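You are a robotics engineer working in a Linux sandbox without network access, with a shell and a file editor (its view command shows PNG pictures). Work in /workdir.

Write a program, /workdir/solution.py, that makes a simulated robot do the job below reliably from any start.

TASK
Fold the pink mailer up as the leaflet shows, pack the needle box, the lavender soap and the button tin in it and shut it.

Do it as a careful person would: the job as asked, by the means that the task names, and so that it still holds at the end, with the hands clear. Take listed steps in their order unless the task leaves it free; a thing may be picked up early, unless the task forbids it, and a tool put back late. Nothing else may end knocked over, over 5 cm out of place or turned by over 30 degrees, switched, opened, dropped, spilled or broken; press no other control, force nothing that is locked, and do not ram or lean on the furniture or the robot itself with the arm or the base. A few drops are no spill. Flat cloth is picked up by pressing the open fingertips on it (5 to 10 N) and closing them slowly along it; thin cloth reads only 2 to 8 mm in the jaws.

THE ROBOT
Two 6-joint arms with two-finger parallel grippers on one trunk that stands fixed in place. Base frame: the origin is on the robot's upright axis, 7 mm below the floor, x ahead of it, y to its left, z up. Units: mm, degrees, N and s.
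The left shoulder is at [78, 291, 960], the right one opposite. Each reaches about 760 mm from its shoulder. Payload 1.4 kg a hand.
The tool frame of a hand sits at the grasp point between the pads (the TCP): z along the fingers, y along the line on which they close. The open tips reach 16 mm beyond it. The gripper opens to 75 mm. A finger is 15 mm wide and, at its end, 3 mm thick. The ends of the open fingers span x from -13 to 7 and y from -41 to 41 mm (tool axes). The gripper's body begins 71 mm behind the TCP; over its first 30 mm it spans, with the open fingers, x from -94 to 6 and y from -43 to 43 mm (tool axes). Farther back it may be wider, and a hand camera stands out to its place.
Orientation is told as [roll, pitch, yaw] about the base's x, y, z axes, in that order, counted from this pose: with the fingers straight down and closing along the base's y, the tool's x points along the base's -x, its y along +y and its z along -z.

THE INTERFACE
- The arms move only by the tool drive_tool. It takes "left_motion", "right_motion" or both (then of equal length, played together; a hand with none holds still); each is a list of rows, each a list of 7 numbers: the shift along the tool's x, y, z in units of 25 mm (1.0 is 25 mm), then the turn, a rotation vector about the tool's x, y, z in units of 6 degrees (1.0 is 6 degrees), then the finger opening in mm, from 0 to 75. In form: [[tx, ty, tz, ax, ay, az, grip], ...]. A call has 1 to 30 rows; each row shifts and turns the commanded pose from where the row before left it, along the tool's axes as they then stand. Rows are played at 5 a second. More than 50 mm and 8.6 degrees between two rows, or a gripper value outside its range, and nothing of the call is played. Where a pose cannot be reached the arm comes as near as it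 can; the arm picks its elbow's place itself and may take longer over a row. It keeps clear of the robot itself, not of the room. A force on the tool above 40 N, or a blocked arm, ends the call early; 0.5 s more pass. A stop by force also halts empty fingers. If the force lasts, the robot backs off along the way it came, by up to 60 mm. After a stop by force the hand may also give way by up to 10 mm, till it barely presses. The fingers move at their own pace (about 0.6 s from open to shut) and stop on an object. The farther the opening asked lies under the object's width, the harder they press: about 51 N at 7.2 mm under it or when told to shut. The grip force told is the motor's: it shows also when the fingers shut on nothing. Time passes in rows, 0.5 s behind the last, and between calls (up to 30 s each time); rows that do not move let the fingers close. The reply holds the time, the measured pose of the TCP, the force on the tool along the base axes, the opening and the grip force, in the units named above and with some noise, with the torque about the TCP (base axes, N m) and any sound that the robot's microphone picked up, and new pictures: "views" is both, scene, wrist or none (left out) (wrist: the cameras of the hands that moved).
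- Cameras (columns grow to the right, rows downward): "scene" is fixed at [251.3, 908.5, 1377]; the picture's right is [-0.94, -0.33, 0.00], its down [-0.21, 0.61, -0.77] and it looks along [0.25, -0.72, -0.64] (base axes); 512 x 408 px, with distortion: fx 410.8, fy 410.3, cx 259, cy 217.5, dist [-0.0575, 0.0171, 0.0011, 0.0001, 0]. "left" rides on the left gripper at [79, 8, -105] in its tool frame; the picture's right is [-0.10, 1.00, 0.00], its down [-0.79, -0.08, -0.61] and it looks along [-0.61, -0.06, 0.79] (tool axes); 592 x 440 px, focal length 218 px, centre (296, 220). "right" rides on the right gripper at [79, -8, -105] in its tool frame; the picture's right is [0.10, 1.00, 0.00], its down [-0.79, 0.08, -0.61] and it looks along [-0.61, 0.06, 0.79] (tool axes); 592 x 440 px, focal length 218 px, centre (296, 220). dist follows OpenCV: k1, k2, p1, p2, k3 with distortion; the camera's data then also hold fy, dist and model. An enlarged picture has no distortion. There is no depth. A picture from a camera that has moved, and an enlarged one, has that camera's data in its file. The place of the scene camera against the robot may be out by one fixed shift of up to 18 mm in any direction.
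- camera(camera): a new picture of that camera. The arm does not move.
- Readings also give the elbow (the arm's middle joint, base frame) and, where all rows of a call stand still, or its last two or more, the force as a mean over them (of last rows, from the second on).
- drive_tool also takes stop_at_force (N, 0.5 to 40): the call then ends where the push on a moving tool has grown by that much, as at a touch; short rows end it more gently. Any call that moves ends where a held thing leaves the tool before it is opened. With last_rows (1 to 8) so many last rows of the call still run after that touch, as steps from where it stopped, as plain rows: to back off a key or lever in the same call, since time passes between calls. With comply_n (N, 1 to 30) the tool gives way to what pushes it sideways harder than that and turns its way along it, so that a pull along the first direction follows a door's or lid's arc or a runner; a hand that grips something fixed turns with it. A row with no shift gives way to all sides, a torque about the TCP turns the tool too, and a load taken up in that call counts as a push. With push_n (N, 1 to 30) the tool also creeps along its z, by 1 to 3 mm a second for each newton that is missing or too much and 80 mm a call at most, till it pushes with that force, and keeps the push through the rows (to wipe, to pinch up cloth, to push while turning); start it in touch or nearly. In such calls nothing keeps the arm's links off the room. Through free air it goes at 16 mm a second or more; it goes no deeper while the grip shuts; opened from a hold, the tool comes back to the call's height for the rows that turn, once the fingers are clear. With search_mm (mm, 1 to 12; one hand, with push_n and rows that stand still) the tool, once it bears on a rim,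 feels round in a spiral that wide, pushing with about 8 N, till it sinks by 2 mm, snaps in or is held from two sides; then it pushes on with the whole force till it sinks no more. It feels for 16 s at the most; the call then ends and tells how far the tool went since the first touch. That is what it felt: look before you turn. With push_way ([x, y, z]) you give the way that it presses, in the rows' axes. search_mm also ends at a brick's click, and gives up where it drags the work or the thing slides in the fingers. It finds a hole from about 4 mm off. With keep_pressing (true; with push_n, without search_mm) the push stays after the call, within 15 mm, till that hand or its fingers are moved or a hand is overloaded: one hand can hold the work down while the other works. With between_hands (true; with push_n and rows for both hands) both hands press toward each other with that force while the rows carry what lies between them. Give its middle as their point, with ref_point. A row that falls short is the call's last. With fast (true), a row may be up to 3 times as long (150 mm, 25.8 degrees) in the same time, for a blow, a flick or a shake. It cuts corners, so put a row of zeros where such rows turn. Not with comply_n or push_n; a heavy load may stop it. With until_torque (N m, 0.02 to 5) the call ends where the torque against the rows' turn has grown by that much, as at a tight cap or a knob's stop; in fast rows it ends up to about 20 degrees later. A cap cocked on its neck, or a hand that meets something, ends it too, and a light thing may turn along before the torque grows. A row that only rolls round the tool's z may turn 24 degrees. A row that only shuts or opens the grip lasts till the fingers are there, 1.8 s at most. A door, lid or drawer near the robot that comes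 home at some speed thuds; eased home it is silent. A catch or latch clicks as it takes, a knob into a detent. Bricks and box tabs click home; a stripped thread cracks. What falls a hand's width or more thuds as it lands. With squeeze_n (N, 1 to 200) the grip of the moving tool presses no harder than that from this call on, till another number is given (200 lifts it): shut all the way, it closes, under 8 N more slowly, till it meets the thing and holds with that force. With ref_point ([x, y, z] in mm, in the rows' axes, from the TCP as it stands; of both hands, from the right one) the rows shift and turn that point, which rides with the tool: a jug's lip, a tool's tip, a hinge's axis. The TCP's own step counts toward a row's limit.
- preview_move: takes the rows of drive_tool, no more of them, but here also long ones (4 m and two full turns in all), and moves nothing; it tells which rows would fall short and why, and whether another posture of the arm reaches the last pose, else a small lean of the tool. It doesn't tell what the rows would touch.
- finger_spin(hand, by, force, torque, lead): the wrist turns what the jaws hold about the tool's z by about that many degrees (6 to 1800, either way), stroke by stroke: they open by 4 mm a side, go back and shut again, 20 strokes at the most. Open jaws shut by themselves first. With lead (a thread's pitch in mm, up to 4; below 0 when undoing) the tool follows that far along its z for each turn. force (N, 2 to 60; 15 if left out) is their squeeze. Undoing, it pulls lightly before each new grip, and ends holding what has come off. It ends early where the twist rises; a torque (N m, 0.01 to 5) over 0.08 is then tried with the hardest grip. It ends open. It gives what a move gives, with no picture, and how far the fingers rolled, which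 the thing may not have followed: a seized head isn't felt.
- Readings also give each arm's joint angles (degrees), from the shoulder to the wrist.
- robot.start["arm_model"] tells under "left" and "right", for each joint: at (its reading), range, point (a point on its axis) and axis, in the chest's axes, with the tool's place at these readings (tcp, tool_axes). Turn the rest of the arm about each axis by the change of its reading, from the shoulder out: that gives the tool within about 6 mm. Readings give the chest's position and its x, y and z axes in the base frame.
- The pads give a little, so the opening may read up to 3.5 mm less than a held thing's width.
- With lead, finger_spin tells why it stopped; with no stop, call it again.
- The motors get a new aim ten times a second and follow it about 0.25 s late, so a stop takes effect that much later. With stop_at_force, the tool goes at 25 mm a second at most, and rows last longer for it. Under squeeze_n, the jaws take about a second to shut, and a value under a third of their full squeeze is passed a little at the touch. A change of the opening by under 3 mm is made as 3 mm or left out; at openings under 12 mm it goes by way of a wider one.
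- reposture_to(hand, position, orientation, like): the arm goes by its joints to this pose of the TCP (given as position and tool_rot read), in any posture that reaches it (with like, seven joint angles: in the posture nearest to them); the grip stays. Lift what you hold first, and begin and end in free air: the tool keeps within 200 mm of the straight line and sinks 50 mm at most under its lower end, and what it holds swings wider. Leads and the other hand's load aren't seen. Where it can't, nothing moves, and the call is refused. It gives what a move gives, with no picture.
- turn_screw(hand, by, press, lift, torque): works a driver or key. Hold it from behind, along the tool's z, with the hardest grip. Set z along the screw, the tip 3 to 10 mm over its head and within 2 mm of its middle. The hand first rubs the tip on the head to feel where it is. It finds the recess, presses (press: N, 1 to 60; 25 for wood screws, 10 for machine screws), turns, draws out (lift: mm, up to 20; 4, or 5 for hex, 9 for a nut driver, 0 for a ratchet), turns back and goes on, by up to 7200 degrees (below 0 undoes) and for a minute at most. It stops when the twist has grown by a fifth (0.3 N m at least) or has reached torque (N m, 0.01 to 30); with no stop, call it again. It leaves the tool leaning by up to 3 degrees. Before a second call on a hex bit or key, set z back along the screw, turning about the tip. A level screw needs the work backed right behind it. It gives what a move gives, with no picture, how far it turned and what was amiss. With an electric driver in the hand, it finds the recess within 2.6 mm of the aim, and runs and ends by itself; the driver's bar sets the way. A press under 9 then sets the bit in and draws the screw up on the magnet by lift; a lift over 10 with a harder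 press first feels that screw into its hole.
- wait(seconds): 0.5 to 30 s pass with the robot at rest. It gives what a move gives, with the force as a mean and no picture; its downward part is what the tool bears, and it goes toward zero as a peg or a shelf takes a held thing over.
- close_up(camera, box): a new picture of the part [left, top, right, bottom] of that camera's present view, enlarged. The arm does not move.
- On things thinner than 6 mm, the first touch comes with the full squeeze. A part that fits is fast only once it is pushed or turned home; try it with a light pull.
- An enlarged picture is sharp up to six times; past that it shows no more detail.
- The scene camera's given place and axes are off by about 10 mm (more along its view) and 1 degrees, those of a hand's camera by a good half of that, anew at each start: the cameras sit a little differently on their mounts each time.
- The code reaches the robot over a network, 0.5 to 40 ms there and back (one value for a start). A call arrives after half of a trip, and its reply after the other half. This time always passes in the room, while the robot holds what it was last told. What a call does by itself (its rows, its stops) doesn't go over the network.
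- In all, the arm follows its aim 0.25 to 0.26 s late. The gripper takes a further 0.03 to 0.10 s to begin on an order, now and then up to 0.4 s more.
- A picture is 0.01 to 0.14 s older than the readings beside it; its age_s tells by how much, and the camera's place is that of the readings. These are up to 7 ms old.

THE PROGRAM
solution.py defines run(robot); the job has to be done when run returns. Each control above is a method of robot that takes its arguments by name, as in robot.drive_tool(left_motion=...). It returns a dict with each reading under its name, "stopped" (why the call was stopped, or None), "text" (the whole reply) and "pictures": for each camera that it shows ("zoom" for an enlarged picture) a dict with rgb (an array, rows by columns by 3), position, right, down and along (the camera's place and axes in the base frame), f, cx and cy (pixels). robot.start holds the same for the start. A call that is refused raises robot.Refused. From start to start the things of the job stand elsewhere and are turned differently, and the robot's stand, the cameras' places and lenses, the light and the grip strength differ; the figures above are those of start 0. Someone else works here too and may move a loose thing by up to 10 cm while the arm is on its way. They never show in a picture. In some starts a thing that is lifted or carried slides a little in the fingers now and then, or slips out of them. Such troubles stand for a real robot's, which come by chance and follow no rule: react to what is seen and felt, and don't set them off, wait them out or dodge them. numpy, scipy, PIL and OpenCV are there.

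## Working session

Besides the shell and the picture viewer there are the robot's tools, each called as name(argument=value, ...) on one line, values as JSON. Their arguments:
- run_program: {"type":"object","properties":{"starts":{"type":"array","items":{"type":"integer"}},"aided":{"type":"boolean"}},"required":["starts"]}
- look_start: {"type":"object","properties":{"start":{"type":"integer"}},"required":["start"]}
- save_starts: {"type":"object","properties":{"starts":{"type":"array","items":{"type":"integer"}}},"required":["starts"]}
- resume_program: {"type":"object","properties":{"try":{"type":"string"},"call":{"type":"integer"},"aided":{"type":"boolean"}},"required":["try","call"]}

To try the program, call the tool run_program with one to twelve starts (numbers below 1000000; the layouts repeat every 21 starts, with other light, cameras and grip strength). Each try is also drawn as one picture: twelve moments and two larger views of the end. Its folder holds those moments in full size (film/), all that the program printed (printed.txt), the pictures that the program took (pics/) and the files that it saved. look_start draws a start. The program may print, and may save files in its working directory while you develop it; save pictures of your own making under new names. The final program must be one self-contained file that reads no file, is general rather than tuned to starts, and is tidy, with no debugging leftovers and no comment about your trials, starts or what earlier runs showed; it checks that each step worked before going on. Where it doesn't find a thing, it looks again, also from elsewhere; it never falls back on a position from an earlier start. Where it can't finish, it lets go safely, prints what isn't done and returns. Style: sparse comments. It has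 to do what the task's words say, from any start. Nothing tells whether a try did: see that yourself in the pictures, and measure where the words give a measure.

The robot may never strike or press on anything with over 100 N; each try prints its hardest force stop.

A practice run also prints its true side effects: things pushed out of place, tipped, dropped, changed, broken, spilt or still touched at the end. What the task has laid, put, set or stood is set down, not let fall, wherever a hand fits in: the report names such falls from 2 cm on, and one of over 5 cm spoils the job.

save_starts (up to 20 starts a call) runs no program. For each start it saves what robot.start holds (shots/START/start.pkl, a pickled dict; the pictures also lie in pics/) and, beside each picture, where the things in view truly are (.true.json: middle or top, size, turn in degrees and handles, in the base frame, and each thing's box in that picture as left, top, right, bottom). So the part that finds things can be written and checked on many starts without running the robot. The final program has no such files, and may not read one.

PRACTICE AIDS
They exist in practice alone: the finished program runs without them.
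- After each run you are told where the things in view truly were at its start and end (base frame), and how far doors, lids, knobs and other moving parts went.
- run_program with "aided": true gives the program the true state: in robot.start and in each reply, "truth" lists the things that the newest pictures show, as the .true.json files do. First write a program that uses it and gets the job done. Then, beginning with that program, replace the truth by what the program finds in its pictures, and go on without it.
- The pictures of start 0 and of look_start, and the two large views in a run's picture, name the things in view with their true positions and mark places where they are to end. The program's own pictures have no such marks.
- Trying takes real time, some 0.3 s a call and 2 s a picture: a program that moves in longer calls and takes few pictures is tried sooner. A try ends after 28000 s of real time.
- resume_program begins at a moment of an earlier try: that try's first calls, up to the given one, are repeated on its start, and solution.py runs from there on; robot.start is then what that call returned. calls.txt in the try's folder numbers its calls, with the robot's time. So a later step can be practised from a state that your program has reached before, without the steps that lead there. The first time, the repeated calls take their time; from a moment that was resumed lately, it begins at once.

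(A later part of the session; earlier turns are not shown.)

```bash
cd /workdir; cat exp/tv.py; ls runs | tail -8; ls runs/082_start2
```

```text
exec(open('/workdir/exp/off.py').read())
import sys
def table_pic(t,m,more=()):
    im=np.zeros((250,400,3),np.uint8);im[t.inland(table_grid(0,4))>0]=(120,170,200);im[t.low<=0]=(230,240,240);im[t.tall<=0]=(60,60,160);im=cv2.resize(im[::-1,::-1].copy(),None,fx=1,fy=1)
    P=lambda p:np.stack([399-(p[...,1]+750)/4,249-p[...,0]/4],-1).round().astype(np.int32)
    for k,mm in enumerate((m,*more)):
        for (ax,sh),n in zip(zip(*mm.placements()),NAMES): cv2.polylines(im,[P(sh+PANELS[n][3]@ax[:,:2].T)],True,[(200,0,200),(255,0,0),(0,120,0),(0,0,0)][k%4],1)
    for th,c in zip(t.things,((0,150,0),(150,0,150),(200,50,0))):
        if th.middle is not None: cv2.fillConvexPoly(im,cv2.convexHull(P(th.middle+th.corners@th.axes.T)),c)
    return im
if __name__=='__main__':
    ims=[]
    for s in(0,2,4,14):
        rig,more,d=offline(81,start=s);V=load_views(rig,d+'/views.pkl');m=Mailer(more['m']);th=things_to_pack();t0=time.time();t=Table(V,m,th);T=truth_of(s)
        print(s,round(time.time()-t0,1),more['bias'],[(x.middle if x.middle is None or x.name not in T else (x.middle-T[x.name]['centre'],round((x.yaw-T[x.name]['yaw']+90)%180-90))) for x in th]);ims.append(table_pic(t,m))
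    grid(ims,2,scale=1.3)
080_start9
081_start0
081_start14
081_start2
081_start4
082_start10
082_start16
082_start2
calls.txt
film
film.png
pics
printed.txt
solution.py
```

```bash
cd /workdir && cat > /tmp/p.py <<'EOF'
exec(open('exp/ed.py').read())
sub('src/45_plan.py',"change += last_cost + 99 * (abs(q[:, 5:] - last_q[:, 5]) > 70)","change += last_cost + 99 * (abs(q[:, 5:] - last_q[:, 5]) > point.get('roll', 70))")
sub('src/55_strokes.py',"return dict(at=place, options=pinching(across), shape=shape, grip=grip, steady=steady, step=14,","return dict(at=place, options=pinching(across, (-8, 0, 8)), shape=shape, grip=grip, steady=steady, step=14,")
sub('src/55_strokes.py',"width, 25, turned=change),","width, 25, turned=change, roll=360),")
sub('src/45_plan.py','''    """Attitudes that close along a way, give or take some degrees of twist."""''','''    """Attitudes that close along a way, give or take some degrees of tilt."""''')
sub('src/45_plan.py',"@ spin(Z, vec(*play))).reshape","@ spin(X, vec(*play))).reshape")
between('src/60_work.py',"    def best_pose","        poses, odds =",'''    def best_pose(self, recipe, usual, limit):
        """Search the free poses round some usual ones for that in which a step is easiest."""
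        odds = np.min([np.linalg.norm((POSES - pose) / [35, 90, 14], axis=-1) + rank
                       for rank, pose in enumerate(np.atleast_2d(usual))], 0)
''')
between('src/60_work.py',"    def prepare","    def begin",'''    def arrange(self, recipe, usual, easy=EASY):
        """Bring the mailer into a pose that suits a step; returns the plan for it.

        The recipe gives the strokes and holds that would do for the mailer in a given pose.
        """
        plan = self.plan(*recipe(self.mailer))
        for enough in easy, easy + 12, HARD:
            pose = self.best_pose(recipe, usual, plan.cost - 8) if plan.cost >= enough else None
            if pose is None:
                break
            self.shift(pose)
            plan = self.plan(*recipe(self.mailer))
        print('plan', round(plan.cost), plan.arm and plan.arm.side, end=' ')  # DEBUG
        return plan

    def prepare(self, recipe, usual, easy=EASY):
        """Bring mailer and hands to the beginning of a step; returns the free hand and its path."""
        return self.begin(self.arrange(recipe, usual, easy))

''')
sub('src/70_job.py',"        arm, path = self.prepare(recipe, SQUARE)\n        self.guide(arm, path[1:], squeeze_n=8)","        arm, path = self.prepare(recipe, [SQUARE, vec(400, 160, -90 + 110 * side * v)])\n        self.guide(arm, path[1:], squeeze_n=8)")
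sub('src/70_job.py',"pins(mailer, [(-side * u, 0) for u in (40, 65, 15, 130)], 20)","pins(mailer, [-side, 1] * np.array([(40, 0), (65, 0), (15, 0), (70, 30), (70, -30), (130, 0), (160, 0)]), 20)")
between('src/70_job.py',"    def raise_lid","        self.guide(arm, path[1:-2], squeeze_n=30)",'''    def raise_lid(self):
        def recipe(mailer):
            shapes = [mailer.folded({'lid': angle}) for angle in angles(mailer['lid'], 22, 14)]
            return [shoving(shapes, ('lid', (s * 87, 222), (s, 0)), 2.5, reach=34) for s in (-1, 1)], ridge_pins(mailer)

        self.arrange(lambda mailer: lid_tucking(mailer.folded({'lid': 6})), SQUARE, 40)
        self.shove(*self.prepare(recipe, SQUARE, 45), 2)
        self.look({'lid': 6})

    def tuck_in(self):
        arm, path = self.prepare(lid_tucking, SQUARE, HARD)
''')
sub('src/70_job.py',"def set_up(rig):",'''def lid_tucking(mailer):
    lid, tuck = mailer['lid'], mailer['tuck']
    points = [tucking(mailer, max(lid, least), angle, force=force) for least, angle, force in (
        (11, 76, 2), (14, 92, 3), (18, 108, 3), (24, 120, 3), (36, 123, 3), (46, 125, 3), (55, 125, 3), (63, 122, 3))]
    return [[tucking(mailer, lid, tuck, 22), tucking(mailer, lid, tuck), *points,
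             *[lowering(mailer, *values) for values in ((64, 14, 68), (78, 8, 75), (90, 8, 75))]]], ridge_pins(mailer)


def set_up(rig):''')
sub('src/70_job.py',"            return [leading(shapes, ('tuck', (s * 64, 286), (s, 0.5)), ease=40) for s in (-1, 1)], wall_grips(mailer, (-1, 1))",
"            return ([leading(shapes, ('tuck', (s * 64, 286), (s, 0.5)), ease=40) for s in (-1, 1)],\n                    ridge_pins(mailer) + wall_grips(mailer, (-1, 1)))")
EOF
python3 /tmp/p.py && ./build.sh exp/e42.py && time OMP_NUM_THREADS=1 timeout 570 python3 exp/walk.py
```

```text
1 1171s cpu 35 shifts 9
0 1279s cpu 49 shifts 13 fold_earb1=29 tuck_in=37
2 1175s cpu 33 shifts 8 packn=31
4 1146s cpu 33 shifts 8
3 1488s cpu 61 shifts 18
5 1043s cpu 34 shifts 4 fold_wing-=28
6 1153s cpu 33 shifts 7
8 1058s cpu 30 shifts 5
7 1353s cpu 45 shifts 14 packl=36 fold_wing-=31
9 1084s cpu 29 shifts 5 fold_wing-=28
10 1171s cpu 43 shifts 9 fold_wing-=28
11 1205s cpu 40 shifts 8 fold_earb1=29
12 1074s cpu 29 shifts 5
13 1081s cpu 30 shifts 5 tuck_in=36
15 1159s cpu 42 shifts 8 tuck_in=40
14 1519s cpu 80 shifts 20 fold_earb1=29
16 1151s cpu 36 shifts 7
17 1206s cpu 46 shifts 10
18 1361s cpu 61 shifts 15 fold_earb1=30
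19 1281s cpu 51 shifts 15
real	7m9.789s
user	13m9.728s
sys	0m39.293s
```

run_program(starts=[2,10,16], aided=true)

```text
start 2: the program ran to its end; ended at 1410 s after 615 calls; force stops 0; side effects: none; picture: runs/083_start2/film.png
truly, at the start (base frame, mm): pink mailer middle [360.0, 378.0, 735.0], turned -66.0 degrees; needle box middle [606.0, 18.0, 750.0], turned -10.0 degrees; pink mailer inside top [364.0, 379.0, 737.0], turned -66.0 degrees; lavender soap middle [628.0, 111.0, 750.0], turned -19.0 degrees; button tin middle [583.0, -74.0, 750.0], turned -14.0 degrees; pink mailer front wall middle [276.0, 340.0, 735.0], turned to 0.0 degrees (shut 90.0, open 0.0); pink mailer back wall middle [445.0, 416.0, 735.0], turned to -0.0 degrees (shut 90.0, open 0.0); pink mailer right outer wall middle [416.0, 255.0, 735.0], turned to -0.0 degrees (shut 90.0, open 0.0); pink mailer left outer wall middle [304.0, 501.0, 735.0], turned to -0.0 degrees (shut 90.0, open 0.0); pink mailer right front ear middle [326.0, 231.0, 735.0], turned to -0.0 degrees (shut 90.0, open 0.0); pink mailer right back ear middle [493.0, 306.0, 735.0], turned to 0.0 degrees (shut 90.0, open 0.0); pink mailer left front ear middle [227.0, 450.0, 735.0], turned to -0.0 degrees (shut 90.0, open 0.0); pink mailer left back ear middle [394.0, 525.0, 735.0], turned to 0.0 degrees (shut 90.0, open 0.0); pink mailer right wall top middle [432.0, 219.0, 735.0], turned to 0.0 degrees (shut 90.0, open 0.0); pink mailer left wall top middle [288.0, 537.0, 735.0], turned to 0.0 degrees (shut 90.0, open 0.0); pink mailer lid middle [528.0, 454.0, 735.0], turned to -0.0 degrees (shut 90.0, open 0.0)
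truly, at the end (base frame, mm): pink mailer middle [417.0, 27.0, 735.0], turned -107.0 degrees; needle box middle [433.0, 89.0, 745.0], turned -12.0 degrees; pink mailer inside top [421.0, 26.0, 737.0], turned -107.0 degrees; lavender soap middle [416.0, -23.0, 745.0], turned -19.0 degrees; button tin middle [585.0, -43.0, 750.0], turned -11.0 degrees; pink mailer right wall top middle [389.0, -64.0, 808.0], turned to 89.6 degrees (shut 90.0, open 0.0); pink mailer right lid wing middle [472.0, -109.0, 850.0], turned to 1.0 degrees (shut 90.0, open 0.0); pink mailer left wall top middle [445.0, 118.0, 808.0], turned to 90.7 degrees (shut 90.0, open 0.0); pink mailer lid middle [506.0, 0.0, 850.0], turned to -40.4 degrees (shut 90.0, open 0.0); pink mailer left front ear middle [414.0, 127.0, 771.0], turned to 89.5 degrees (shut 90.0, open 0.0); pink mailer right inner wall middle [391.0, -60.0, 772.0], turned to 89.9 degrees (shut 90.0, open 0.0); pink mailer right outer wall middle [389.0, -67.0, 772.0], turned to 89.6 degrees (shut 90.0, open 0.0); pink mailer left inner wall middle [444.0, 115.0, 772.0], turned to 88.7 degrees (shut 90.0, open 0.0); pink mailer left outer wall middle [446.0, 121.0, 772.0], turned to 89.6 degrees (shut 90.0, open 0.0); pink mailer right back ear middle [420.0, -73.0, 770.0], turned to 89.5 degrees (shut 90.0, open 0.0); pink mailer left lid wing middle [538.0, 110.0, 850.0], turned to 0.9 degrees (shut 90.0, open 0.0)
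truly, parts that move: pink mailer front wall turns from 90 (shut) to 0 (open) degrees: 0 at the start, 0 to 145.4 on the way, 89.6 at the end; pink mailer back wall turns from 90 (shut) to 0 (open) degrees: -0 at the start, -1.4 to 148.2 on the way, 89.7 at the end; pink mailer right outer wall turns from 90 (shut) to 0 (open) degrees: -0 at the start, -0 to 90.3 on the way, 89.6 at the end; pink mailer left outer wall turns from 90 (shut) to 0 (open) degrees: -0 at the start, -0.1 to 90.4 on the way, 89.6 at the end; pink mailer right front ear turns from 90 (shut) to 0 (open) degrees: -0 at the start, -23.7 to 144.2 on the way, 89.5 at the end; pink mailer right back ear turns from 90 (shut) to 0 (open) degrees: 0 at the start, -31.1 to 146.2 on the way, 89.5 at the end; pink mailer left front ear turns from 90 (shut) to 0 (open) degrees: -0 at the start, -23.7 to 145.2 on the way, 89.5 at the end; pink mailer left back ear turns from 90 (shut) to 0 (open) degrees: 0 at the start, -31.1 to 143 on the way, 89.5 at the end
== 615 
GAVE UP fold_tuck keeps failing

start 10: the program ran to its end; ended at 1998 s after 860 calls; force stops 0; side effects: swap board was pushed out of place; picture: runs/083_start10/film.png
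truly, at the start (base frame, mm): pink mailer middle [462.0, 71.0, 737.0], turned -97.0 degrees; needle box middle [512.0, -295.0, 752.0], turned -106.0 degrees; pink mailer inside top [465.0, 70.0, 739.0], turned -97.0 degrees; lavender soap middle [601.0, -326.0, 752.0], turned -115.0 degrees; button tin middle [422.0, -263.0, 752.0], turned -110.0 degrees; pink mailer right front ear middle [355.0, -37.0, 737.0], turned to -0.0 degrees (shut 90.0, open 0.0); pink mailer front wall middle [370.0, 83.0, 737.0], turned to 0.0 degrees (shut 90.0, open 0.0); pink mailer right inner wall middle [434.0, -142.0, 737.0], turned to 0.0 degrees (shut 90.0, open 0.0); pink mailer right wall top middle [439.0, -103.0, 737.0], turned to 0.0 degrees (shut 90.0, open 0.0); narrow cream board middle [512.0, -295.0, 740.0], turned -110.0 degrees; pink mailer right outer wall middle [444.0, -63.0, 737.0], turned to -0.0 degrees (shut 90.0, open 0.0); pink mailer left front ear middle [386.0, 202.0, 737.0], turned to -0.0 degrees (shut 90.0, open 0.0); pink mailer left outer wall middle [479.0, 204.0, 737.0], turned to -0.0 degrees (shut 90.0, open 0.0); pink mailer right back ear middle [537.0, -60.0, 737.0], turned to 0.0 degrees (shut 90.0, open 0.0); pink mailer back wall middle [554.0, 59.0, 737.0], turned to -0.0 degrees (shut 90.0, open 0.0); pink mailer left wall top middle [484.0, 244.0, 737.0], turned to 0.0 degrees (shut 90.0, open 0.0)
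truly, at the end (base frame, mm): pink mailer middle [447.0, -13.0, 738.0], turned -33.0 degrees; needle box middle [518.0, -355.0, 752.0], turned -86.0 degrees; pink mailer inside top [449.0, -10.0, 739.0], turned -33.0 degrees; lavender soap middle [613.0, -355.0, 752.0], turned -95.0 degrees; button tin middle [423.0, -349.0, 752.0], turned -92.0 degrees; pink mailer left outer wall middle [334.0, 61.0, 738.0], turned to 0.0 degrees (shut 90.0, open 0.0); pink mailer left back ear middle [397.0, 129.0, 738.0], turned to 0.0 degrees (shut 90.0, open 0.0); pink mailer front wall middle [395.0, -91.0, 737.0], turned to 0.6 degrees (shut 90.0, open 0.0); pink mailer back wall middle [498.0, 64.0, 738.0], turned to -1.5 degrees (shut 90.0, open 0.0); pink mailer left wall top middle [301.0, 83.0, 738.0], turned to -0.0 degrees (shut 90.0, open 0.0); pink mailer right front ear middle [496.0, -156.0, 737.0], turned to 0.0 degrees (shut 90.0, open 0.0); pink mailer left front ear middle [296.0, -24.0, 737.0], turned to 0.0 degrees (shut 90.0, open 0.0); pink mailer left inner wall middle [268.0, 105.0, 738.0], turned to -0.0 degrees (shut 90.0, open 0.0); pink mailer left lid wing middle [453.0, 203.0, 744.0], turned to 0.0 degrees (shut 90.0, open 0.0); pink mailer lid middle [548.0, 140.0, 744.0], turned to 7.8 degrees (shut 90.0, open 0.0); pink mailer right outer wall middle [559.0, -88.0, 738.0], turned to 0.0 degrees (shut 90.0, open 0.0)
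truly, parts that move: pink mailer right front ear turns from 90 (shut) to 0 (open) degrees: -0 at the start, -0 to -0 on the way, 0 at the end; pink mailer front wall turns from 90 (shut) to 0 (open) degrees: 0 at the start, 0 to 0.8 on the way, 0.6 at the end; pink mailer right inner wall turns from 90 (shut) to 0 (open) degrees: 0 at the start, 0 to 0.2 on the way, 0.1 at the end; pink mailer right wall top turns from 90 (shut) to 0 (open) degrees: 0 at the start, 0 to 0.2 on the way, 0.1 at the end; pink mailer right outer wall turns from 90 (shut) to 0 (open) degrees: -0 at the start, -0 to 0.1 on the way, 0 at the end; pink mailer left front ear turns from 90 (shut) to 0 (open) degrees: -0 at the start, -0 to -0 on the way, 0 at the end; pink mailer left outer wall turns from 90 (shut) to 0 (open) degrees: -0 at the start, -0 to 0.1 on the way, 0 at the end; pink mailer right back ear turns from 90 (shut) to 0 (open) degrees: 0 at the start, 0 to 0 on the way, 0 at the end
>> start_front plan 1 left == 860 [447, -13, 738] y-33 t1 back=-2 lid=8
GAVE UP start_lid keeps failing

start 16: the program ran to its end; ended at 684 s after 312 calls; force stops 0; side effects: none; picture: runs/083_start16/film.png
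truly, at the start (base frame, mm): pink mailer middle [457.0, 249.0, 733.0], turned 156.0 degrees; needle box middle [520.0, -233.0, 747.0], turned 21.0 degrees; pink mailer inside top [455.0, 245.0, 734.0], turned 156.0 degrees; lavender soap middle [492.0, -142.0, 748.0], turned 12.0 degrees; button tin middle [547.0, -325.0, 748.0], turned 17.0 degrees; pink mailer back wall middle [419.0, 164.0, 733.0], turned to -0.0 degrees (shut 90.0, open 0.0); pink mailer right back ear middle [310.0, 215.0, 733.0], turned to 0.0 degrees (shut 90.0, open 0.0); pink mailer lid middle [381.0, 81.0, 733.0], turned to -0.0 degrees (shut 90.0, open 0.0); pink mailer right lid wing middle [277.0, 128.0, 733.0], turned to 0.0 degrees (shut 90.0, open 0.0); pink mailer right outer wall middle [334.0, 304.0, 733.0], turned to -0.0 degrees (shut 90.0, open 0.0); pink mailer tuck flap middle [346.0, 1.0, 733.0], turned to -0.0 degrees (shut 90.0, open 0.0); pink mailer left back ear middle [529.0, 116.0, 733.0], turned to 0.0 degrees (shut 90.0, open 0.0); pink mailer left lid wing middle [486.0, 34.0, 733.0], turned to 0.0 degrees (shut 90.0, open 0.0); pink mailer right wall top middle [297.0, 320.0, 733.0], turned to 0.0 degrees (shut 90.0, open 0.0); pink mailer right inner wall middle [262.0, 337.0, 733.0], turned to 0.0 degrees (shut 90.0, open 0.0); pink mailer front wall middle [495.0, 334.0, 733.0], turned to 0.0 degrees (shut 90.0, open 0.0)
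truly, at the end (base frame, mm): pink mailer middle [401.0, 188.0, 733.0], turned -175.0 degrees; needle box middle [520.0, -233.0, 747.0], turned 21.0 degrees; pink mailer inside top [401.0, 184.0, 734.0], turned -175.0 degrees; lavender soap middle [503.0, -138.0, 748.0], turned 11.0 degrees; button tin middle [547.0, -324.0, 748.0], turned 17.0 degrees; pink mailer front wall middle [396.0, 247.0, 769.0], turned to 84.4 degrees (shut 90.0, open 0.0); pink mailer right front ear middle [279.0, 252.0, 766.0], turned to -33.3 degrees (shut 90.0, open 0.0); pink mailer tuck flap middle [421.0, -63.0, 806.0], turned to 0.5 degrees (shut 90.0, open 0.0); pink mailer lid middle [415.0, 11.0, 761.0], turned to 30.9 degrees (shut 90.0, open 0.0); pink mailer right lid wing middle [301.0, 3.0, 761.0], turned to 1.3 degrees (shut 90.0, open 0.0); pink mailer left front ear middle [511.0, 270.0, 767.0], turned to -32.0 degrees (shut 90.0, open 0.0); pink mailer back wall middle [409.0, 95.0, 733.0], turned to -0.0 degrees (shut 90.0, open 0.0); pink mailer right back ear middle [289.0, 86.0, 733.0], turned to 0.2 degrees (shut 90.0, open 0.0); pink mailer right outer wall middle [268.0, 177.0, 745.0], turned to 19.4 degrees (shut 90.0, open 0.0); pink mailer right wall top middle [231.0, 174.0, 758.0], turned to 1.1 degrees (shut 90.0, open 0.0); pink mailer left lid wing middle [529.0, 22.0, 761.0], turned to 1.1 degrees (shut 90.0, open 0.0)
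truly, parts that move: pink mailer back wall turns from 90 (shut) to 0 (open) degrees: -0 at the start, -1.3 to 12.7 on the way, -0 at the end; pink mailer right back ear turns from 90 (shut) to 0 (open) degrees: 0 at the start, 0 to 0.3 on the way, 0.2 at the end; pink mailer lid turns from 90 (shut) to 0 (open) degrees: -0 at the start, -0 to 64.7 on the way, 30.9 at the end; pink mailer right lid wing turns from 90 (shut) to 0 (open) degrees: 0 at the start, -15.2 to 6 on the way, 1.3 at the end; pink mailer right outer wall turns from 90 (shut) to 0 (open) degrees: -0 at the start, -0.1 to 40.7 on the way, 19.4 at the end; pink mailer tuck flap turns from 90 (shut) to 0 (open) degrees: -0 at the start, -0 to 9.3 on the way, 0.5 at the end; pink mailer left back ear turns from 90 (shut) to 0 (open) degrees: 0 at the start, 0 to 1.3 on the way, 1.2 at the end; pink mailer left lid wing turns from 90 (shut) to 0 (open) degrees: 0 at the start, 0 to 2 on the way, 1.1 at the end
>> raise_back plan 3 right == 312 [401, 188, 733] y-175 lid=31
GAVE UP raise_back keeps failing
```

```bash
cd /workdir; ls runs/083_start2 | head -5; cat runs/083_start2/log.txt; echo; head -60 runs/083_start10/log.txt; echo; cat runs/083_start16/log.txt
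```

```text
124.state
138.state
157.state
177.state
197.state
   seen 0.86
   calibrate 0.52 0.93
   bias [-0.5  4.   1. ] 1.2 [359.5 382.  736. ] y-64.8  things [-9.5 -4.6 -0.9] -1 [-6.9 -3.5 -0. ] 6 [-7.6 -3.6 -0.6] 28
== state 31 call 31
   best pose [335 215 -45] 16 1
   shift [335. 215. -45.] 3 left
36 slid l 153,-122,2 e 5,-10,0 F -2,2,6 w75.0 [329, 266, 735] y-58 
== 42 [329, 265, 735] y-58 
   shift [335. 215. -45.] 3 left
46 slid l 41,-7,2 e -2,-0,0 F -3,6,11 w75.0 [331, 230, 735] y-55 
== 52 
   shift [335. 215. -45.] 3 left
57 slid l 12,7,2 e -1,-3,0 F -3,5,10 w74.7 [333, 219, 735] y-54 
== 63 
   shift [335. 215. -45.] 3 left
68 slid l 7,-26,1 e -1,-1,0 F -3,5,10 w75.0 [337, 211, 735] y-53 
== 74 [337, 210, 735] y-53 
   calibrate 0.61 0.87
   bias [-1.   5.8  0.7] 0.6 [336.  215.8 735.7] y-52.4  things [-0.8 -3.7 -0.9] 1 [ 1.8 -2.3 -0. ] 6 [ 0.8 -3.1 -0.2] -62
== state 124 call 124
>> start_lid plan 21 left == 138 lid=13
>> start_front plan 3 left == 157 [337, 209, 736] y-54 t1 front=16
>> fold_front plan 17 right == 177 [338, 209, 735] y-53 front=82 fe-=-8 fe+=-8
>> raise_back plan 5 left == 197 [339, 210, 735] y-53 front=77 back=36 lid=19
>> fold_back    best pose [ 410  125 -115] 12 3
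   shift [ 410.  125. -115.] 1 left
== 206 [406, 118, 735] y-116 
plan 13 right == 227 front=70 back=74 lid=-36 be-=-12 be+=-12
>> fold_ear front 1    best pose [395  20 -85] 11 1
   shift [395.  20. -85.] 1 left
== 236 [398, 15, 735] y-87 back=65 lid=-40
plan 11 right TROUBLE row 1 (row 1: the arm can't take that pose from this posture; short by 0.0 mm and 4.0 degrees)
== 259 [398, 16, 735] y-87 front=82 back=68 fe+=81
>> fold_ear back 1 plan 11 right == 280 [398, 14, 735] y-87 back=73 be-=-10 be+=82
>> fold_ear front -1 plan 11 left == 301 [400, 14, 735] y-87 back=70 fe-=82
>> fold_ear back -1 plan 12 left == 322 [400, 17, 735] y-86 back=74 be-=80
>> start_side 1 plan 9 right == 336 i+=32
>> raise_side 1 plan 2 right == 353 [401, 20, 735] y-86 front=80 back=72 t+=2 i+=35
>> roll_side 1 plan 12 right    ## STOP 359 stopped in row 9 (right hand): the held thing left the tool; the commanded pose is now the measured one
   ## 363 heard: click, click
== 373 [407, 21, 735] y-84 front=88 back=89 fe-=80 fe+=90 o+=90 t+=90 i+=89
>> start_side -1 plan 9 left == 387 t-=2 i-=24
>> raise_side -1 plan 3 left == 405 [408, 19, 735] y-84 fe-=84 be-=84 t-=4 i-=26
>> roll_side -1 plan 14 left    ## 413 heard: click, click
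== 421 front=89 fe-=90 be-=90 o-=90 t-=91 i-=88
>> pack needle box    best pose [ 395 -100 -105] 10 9
   shift [ 395. -100. -105.] 1 right
== 430 [389, -106, 735] y-106 be+=90
plan 9 left == 451 
>> pack lavender soap plan 4 left == 473 
>> pack button tin    best pose [365  35 -90] 14 6
   shift [365.  35. -90.] 1 right
== 482 [365, 25, 735] y-92 
plan 14 right == 501 [364, 25, 735] y-92 
>> fold_tuck    best pose [ 425   35 -105] 20 1
   shift [ 425.   35. -105.] 1 left
== 511 [413, 26, 735] y-106 
   shift [ 425.   35. -105.] 1 left
== 520 [418, 28, 735] y-107 
   best pose [ 425   35 -105] 20 1
   shift [ 425.   35. -105.] 1 left
== 529 [417, 27, 735] y-107 
   best pose [ 425   35 -105] 20 1
   shift [ 425.   35. -105.] 1 left
== 538 [417, 26, 735] y-107 
plan 60 None TROUBLE the hands do not reach
== 545 
>> fold_tuck    best pose [ 425   35 -105] 20 1
   shift [ 425.   35. -105.] 1 left
== 555 [418, 27, 735] y-107 
   best pose [ 425   35 -105] 20 1
   shift [ 425.   35. -105.] 1 left
== 564 [418, 26, 735] y-107 
   best pose [ 425   35 -105] 20 1
   shift [ 425.   35. -105.] 1 left
== 573 [417, 27, 735] y-107 
plan 60 None TROUBLE the hands do not reach
== 580 
>> fold_tuck    best pose [ 425   35 -105] 20 1
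   shift [ 425.   35. -105.] 1 left
== 590 [418, 26, 735] y-107 
   best pose [ 425   35 -105] 20 1
   shift [ 425.   35. -105.] 1 left
== 599 [417, 27, 735] y-107 
   best pose [ 425   35 -105] 20 1
   shift [ 425.   35. -105.] 1 left
== 608 
plan 60 None TROUBLE the hands do not reach
== 615 
GAVE UP fold_tuck keeps failing

   seen 0.89
   calibrate 0.62 0.82
   bias [13.7  3.1 -0.2] 0.3 [475.7  74.1 736.8] y-96.7  things [-3.5 -2.1 -0.1] -1 [-2.1 -3.4 -0. ] -4 [ 4.5 -1.1  0.7] -85
== state 30 call 30
   best pose [470  80 -30] 21 1
   shift [470.  80. -30.] 8 left
36 slid l -44,-4,8 e -21,-6,7 F 1,6,14 w74.9 [461, 71, 737] y-97 
== 42 [461, 70, 737] y-97 
   shift [470.  80. -30.] 8 left
48 slid l -43,-6,8 e -18,-8,6 F 2,7,15 w74.9 [462, 70, 737] y-97 
== 54 
   shift [470.  80. -30.] 8 left
60 slid l -42,-6,8 e -17,-8,6 F 2,6,14 w74.9 [461, 71, 737] y-97 
== 66 [462, 71, 737] y-97 
   shift [470.  80. -30.] 8 left
72 slid l -44,-5,8 e -20,-6,7 F 1,7,14 w74.9 
== 78 
   shift [470.  80. -30.] 8 left
84 slid l -34,-7,7 e -11,-8,6 F 3,5,14 w74.9 [461, 74, 737] y-96 
== 90 
   shift [470.  80. -30.] 8 left
96 slid l -33,-11,8 e -13,-14,7 F 3,6,15 w74.9 [461, 76, 737] y-95 
== 102 [462, 75, 737] y-95 
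   shift [470.  80. -30.] 8 left
108 slid l -31,-10,8 e -12,-13,6 F 2,1,14 w74.9 [461, 78, 737] y-94 
== 114 
   shift [470.  80. -30.] 8 left
120 slid l -33,-12,8 e -17,-16,7 F 3,4,14 w74.9 [460, 79, 737] y-93 
== 126 [461, 79, 737] y-93 
   calibrate 0.61 0.84
   bias [15.7  0.4  1.7] -0.5 [476.7  79.4 738.7] y-93.5  things [-0.3 -1.7 -1.1] 1 [ 2.  -3.2 -0.6] -0 [-0.2 -3.5  0.4] -54
== state 176 call 176
>> start_lid    best pose [455 -10 -25] 12 1
   shift [455. -10. -25.] 8 left
== 187 [432, 34, 737] y-88 
   shift [455. -10. -25.] 8 left
== 199 [424, 16, 737] y-88 
   shift [455. -10. -25.] 6 right
== 213 [441, -16, 737] y-92 
   shift [455. -10. -25.] 6 right
== 226 [447, -26, 737] y-93 
   shift [455. -10. -25.] 7 right
== 239 [450, -28, 737] y-93 
   shift [455. -10. -25.] 6 right
== 252 [452, -31, 737] y-93 
   shift [455. -10. -25.] 8 right
== 263 [456, -32, 737] y-93 
   shift [455. -10. -25.] 7 right
== 274 [443, -20, 737] y-90 
   best pose [455 -10 -25] 12 1
   shift [455. -10. -25.] 6 right
== 287 [457, -39, 737] y-90 
   shift [455. -10. -25.] 7 right
== 297 [457, -37, 737] y-89 
   shift [455. -10. -25.] 7 right
== 307 [458, -38, 737] y-89 
   shift [455. -10. -25.] 7 right
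== 319 [457, -34, 737] y-88 
   shift [455. -10. -25.] 6 right
== 331 [457, -33, 737] y-88 

   seen 0.87
   calibrate 0.67 0.90
   bias [-3.7 -0.7  0.7] -1.3 [453.3 248.3 733.7] y-205.3  things [ 2.8 -5.7 -0. ] -0 [ 5.4 -8.2 -0.2] 3 [ 1.4 -3.3 -0.2] 89
== state 29 call 29
   best pose [ 380  215 -145] 16 1
   shift [ 380.  215. -145.] 6 left
34 slid l 46,73,1 e 11,2,-0 F -2,-6,12 w74.8 [435, 230, 733] y162 
== 40 
   shift [ 380.  215. -145.] 6 left
46 slid l 37,49,0 e 10,6,-1 F -6,-2,11 w75.0 [416, 225, 733] y167 
== 52 
   shift [ 380.  215. -145.] 6 left
58 slid l 36,34,2 e 23,3,0 F -5,-3,12 w74.8 [415, 225, 733] y168 
== 64 [416, 225, 733] y168 
   shift [ 380.  215. -145.] 6 left
69 slid l 36,34,1 e 23,4,-0 F -3,-3,12 w74.8 [414, 224, 733] y168 
== 75 [415, 224, 733] y168 
   shift [ 380.  230. -150.] 6 left
79 slid l 50,-17,0 e 5,-4,-1 F -6,-3,11 w75.0 [406, 222, 733] y169 
== 85 
   shift [ 380.  215. -145.] 5 left
90 slid l 31,35,2 e 26,10,0 F -2,-1,12 w74.8 
== 96 [408, 223, 733] y169 
   shift [ 380.  215. -145.] 5 left
100 slid l 32,37,2 e 25,10,0 F -3,-2,12 w74.8 
== 106 [409, 223, 733] y169 
   shift [ 380.  215. -145.] 5 left
111 slid l 33,36,2 e 25,9,0 F -3,-2,12 w74.8 
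== 117 [411, 223, 733] y169 
   calibrate 0.69 0.89
   bias [-2.9 -3.6 -0. ] -1.2 [408.1 219.4 733. ] y-192.2  things [-0.4 -6.4  0.2] 1 [-0.6 -9.9 -0.5] 2 [ 0.7 -4.4 -0.4] -16
== state 167 call 167
>> start_lid plan 9 right == 181 lid=15
>> start_front plan 28 right == 197 [412, 225, 733] y168 t1 front=14 lid=18
>> fold_front plan 14 left == 220 [414, 222, 733] y167 front=88 fe-=-33 fe+=-33
>> raise_back    best pose [ 380  110 -150] 3 1
   shift [ 380.  110. -150.] 1 left
== 230 [381, 118, 733] y-149 
plan 3 right    ## STOP 245 stopped in row 5 (left hand): the held thing left the tool; the commanded pose is now the measured one
== 254 [382, 123, 791] y177 t18 front=69 w+=-2 o+=4 t+=2 i+=2
>> fold_front plan 6 left == 272 [401, 188, 733] y-175 front=85 o+=23
>> raise_back plan 3 right == 293 [401, 189, 733] y-175 lid=26 w+=1 o+=20
>> raise_back plan 3 right == 312 [401, 188, 733] y-175 lid=31
GAVE UP raise_back keeps failing
```

View /workdir/runs/083_start16/film.png

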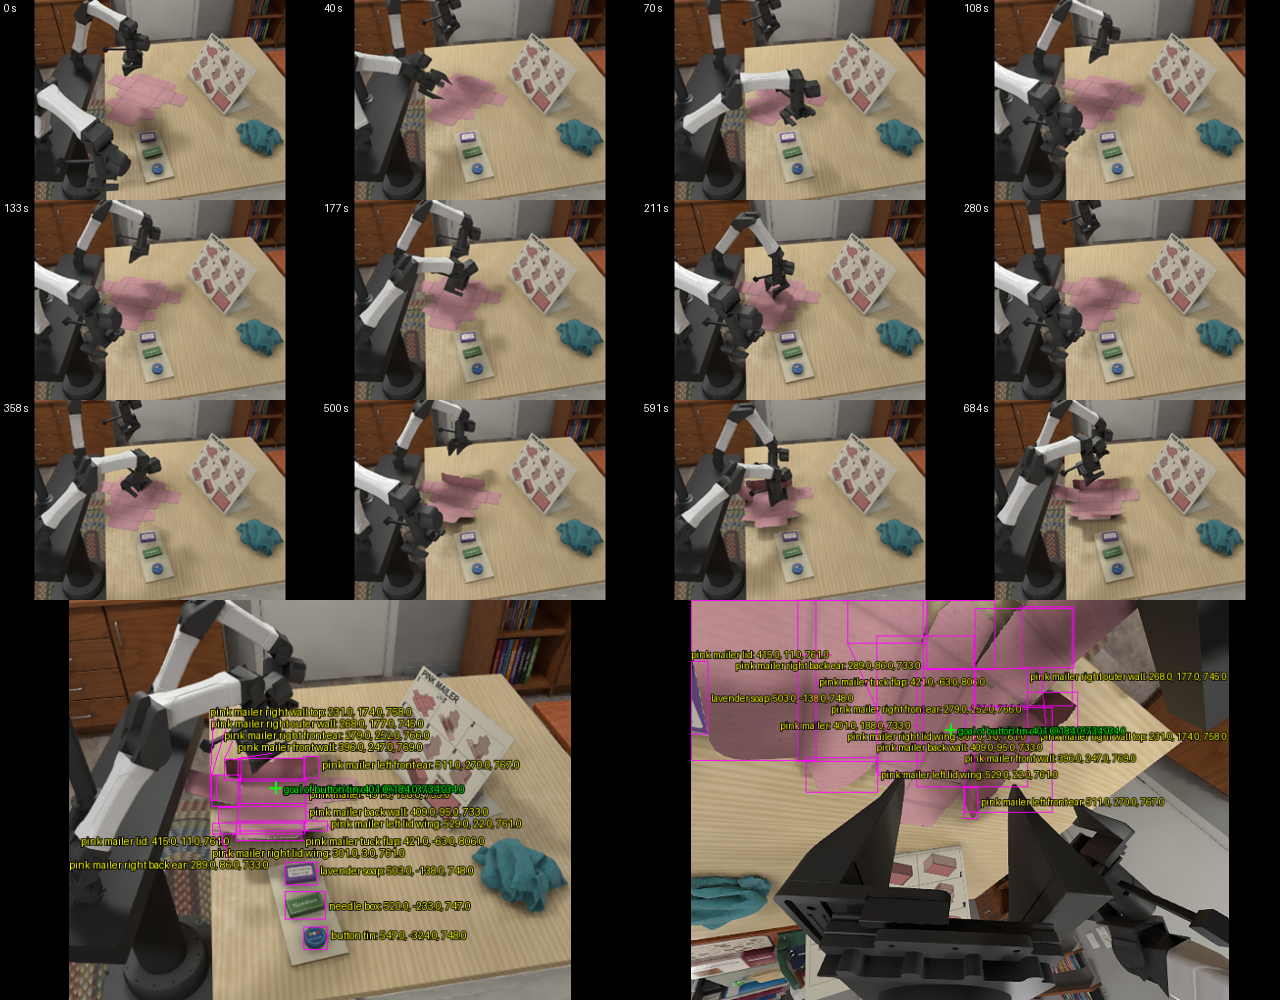

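```bash
cd /workdir && sed -n '228,256p' runs/083_start16/calls.txt | cut -c1-200; ls runs/083_start16/pics | tail -30 | tr '\n' ' '
```

```text
228 521.8 s camera
229 521.9 s camera
230 521.9 s close_up
231 527.6 s drive_tool
232 534.4 s drive_tool
233 535.3 s drive_tool
234 536.0 s drive_tool
235 536.7 s drive_tool
236 537.5 s drive_tool
237 538.7 s drive_tool
238 539.8 s drive_tool
239 541.0 s drive_tool
240 542.1 s drive_tool
241 543.0 s drive_tool
242 544.0 s drive_tool
243 547.4 s drive_tool
244 550.1 s drive_tool
245 552.2 s drive_tool
246 552.9 s drive_tool
247 553.6 s reposture_to
248 560.3 s drive_tool
249 562.2 s drive_tool
250 563.0 s reposture_to
251 567.7 s drive_tool
252 567.7 s camera
253 567.8 s camera
254 567.8 s close_up
255 574.4 s drive_tool
256 579.1 s drive_tool
263_left.json 263_left.png 264_right.json 264_right.png 265_zoom.json 265_zoom.png 289_left.json 289_left.png 290_right.json 290_right.png 291_zoom.json 291_zoom.png 308_left.json 308_left.png 309_right.json 309_right.png 310_zoom.json 310_zoom.png 330_left.json 330_left.png 331_right.json 331_right.png 332_zoom.json 332_zoom.png 350_left.json 350_left.png 351_right.json 351_right.png 352_zoom.json 352_zoom.png 
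```

```bash
cd /workdir && P=runs/083_start16/pics; python3 mont.py v/a.png 3 0.7 $P/289_left.png $P/290_right.png $P/291_zoom.png $P/308_left.png $P/309_right.png $P/310_zoom.png
```

```text
(no output)
```

View /workdir/v/a.png

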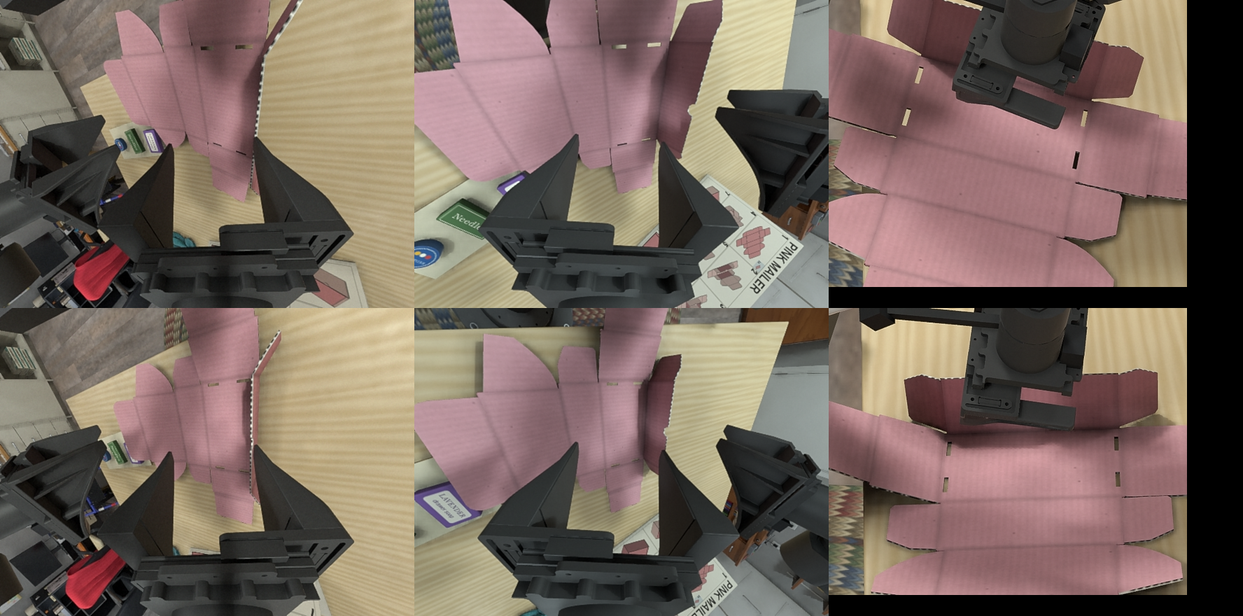

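```bash
cd /workdir && cat > exp/e43.py <<'EOF'
def run(robot):
    H=resume(robot,'083_start16/230');Hands.quiet=0
    b=Hands.begin
    def begin(H,plan):
        plan_of(H,plan.hold+plan.path);r=b(H,plan);H.note(H.holder,'.hold');return r
    Hands.begin=begin
    H.raise_back()
EOF
./build.sh exp/e43.py
```

```text
(no output)
```

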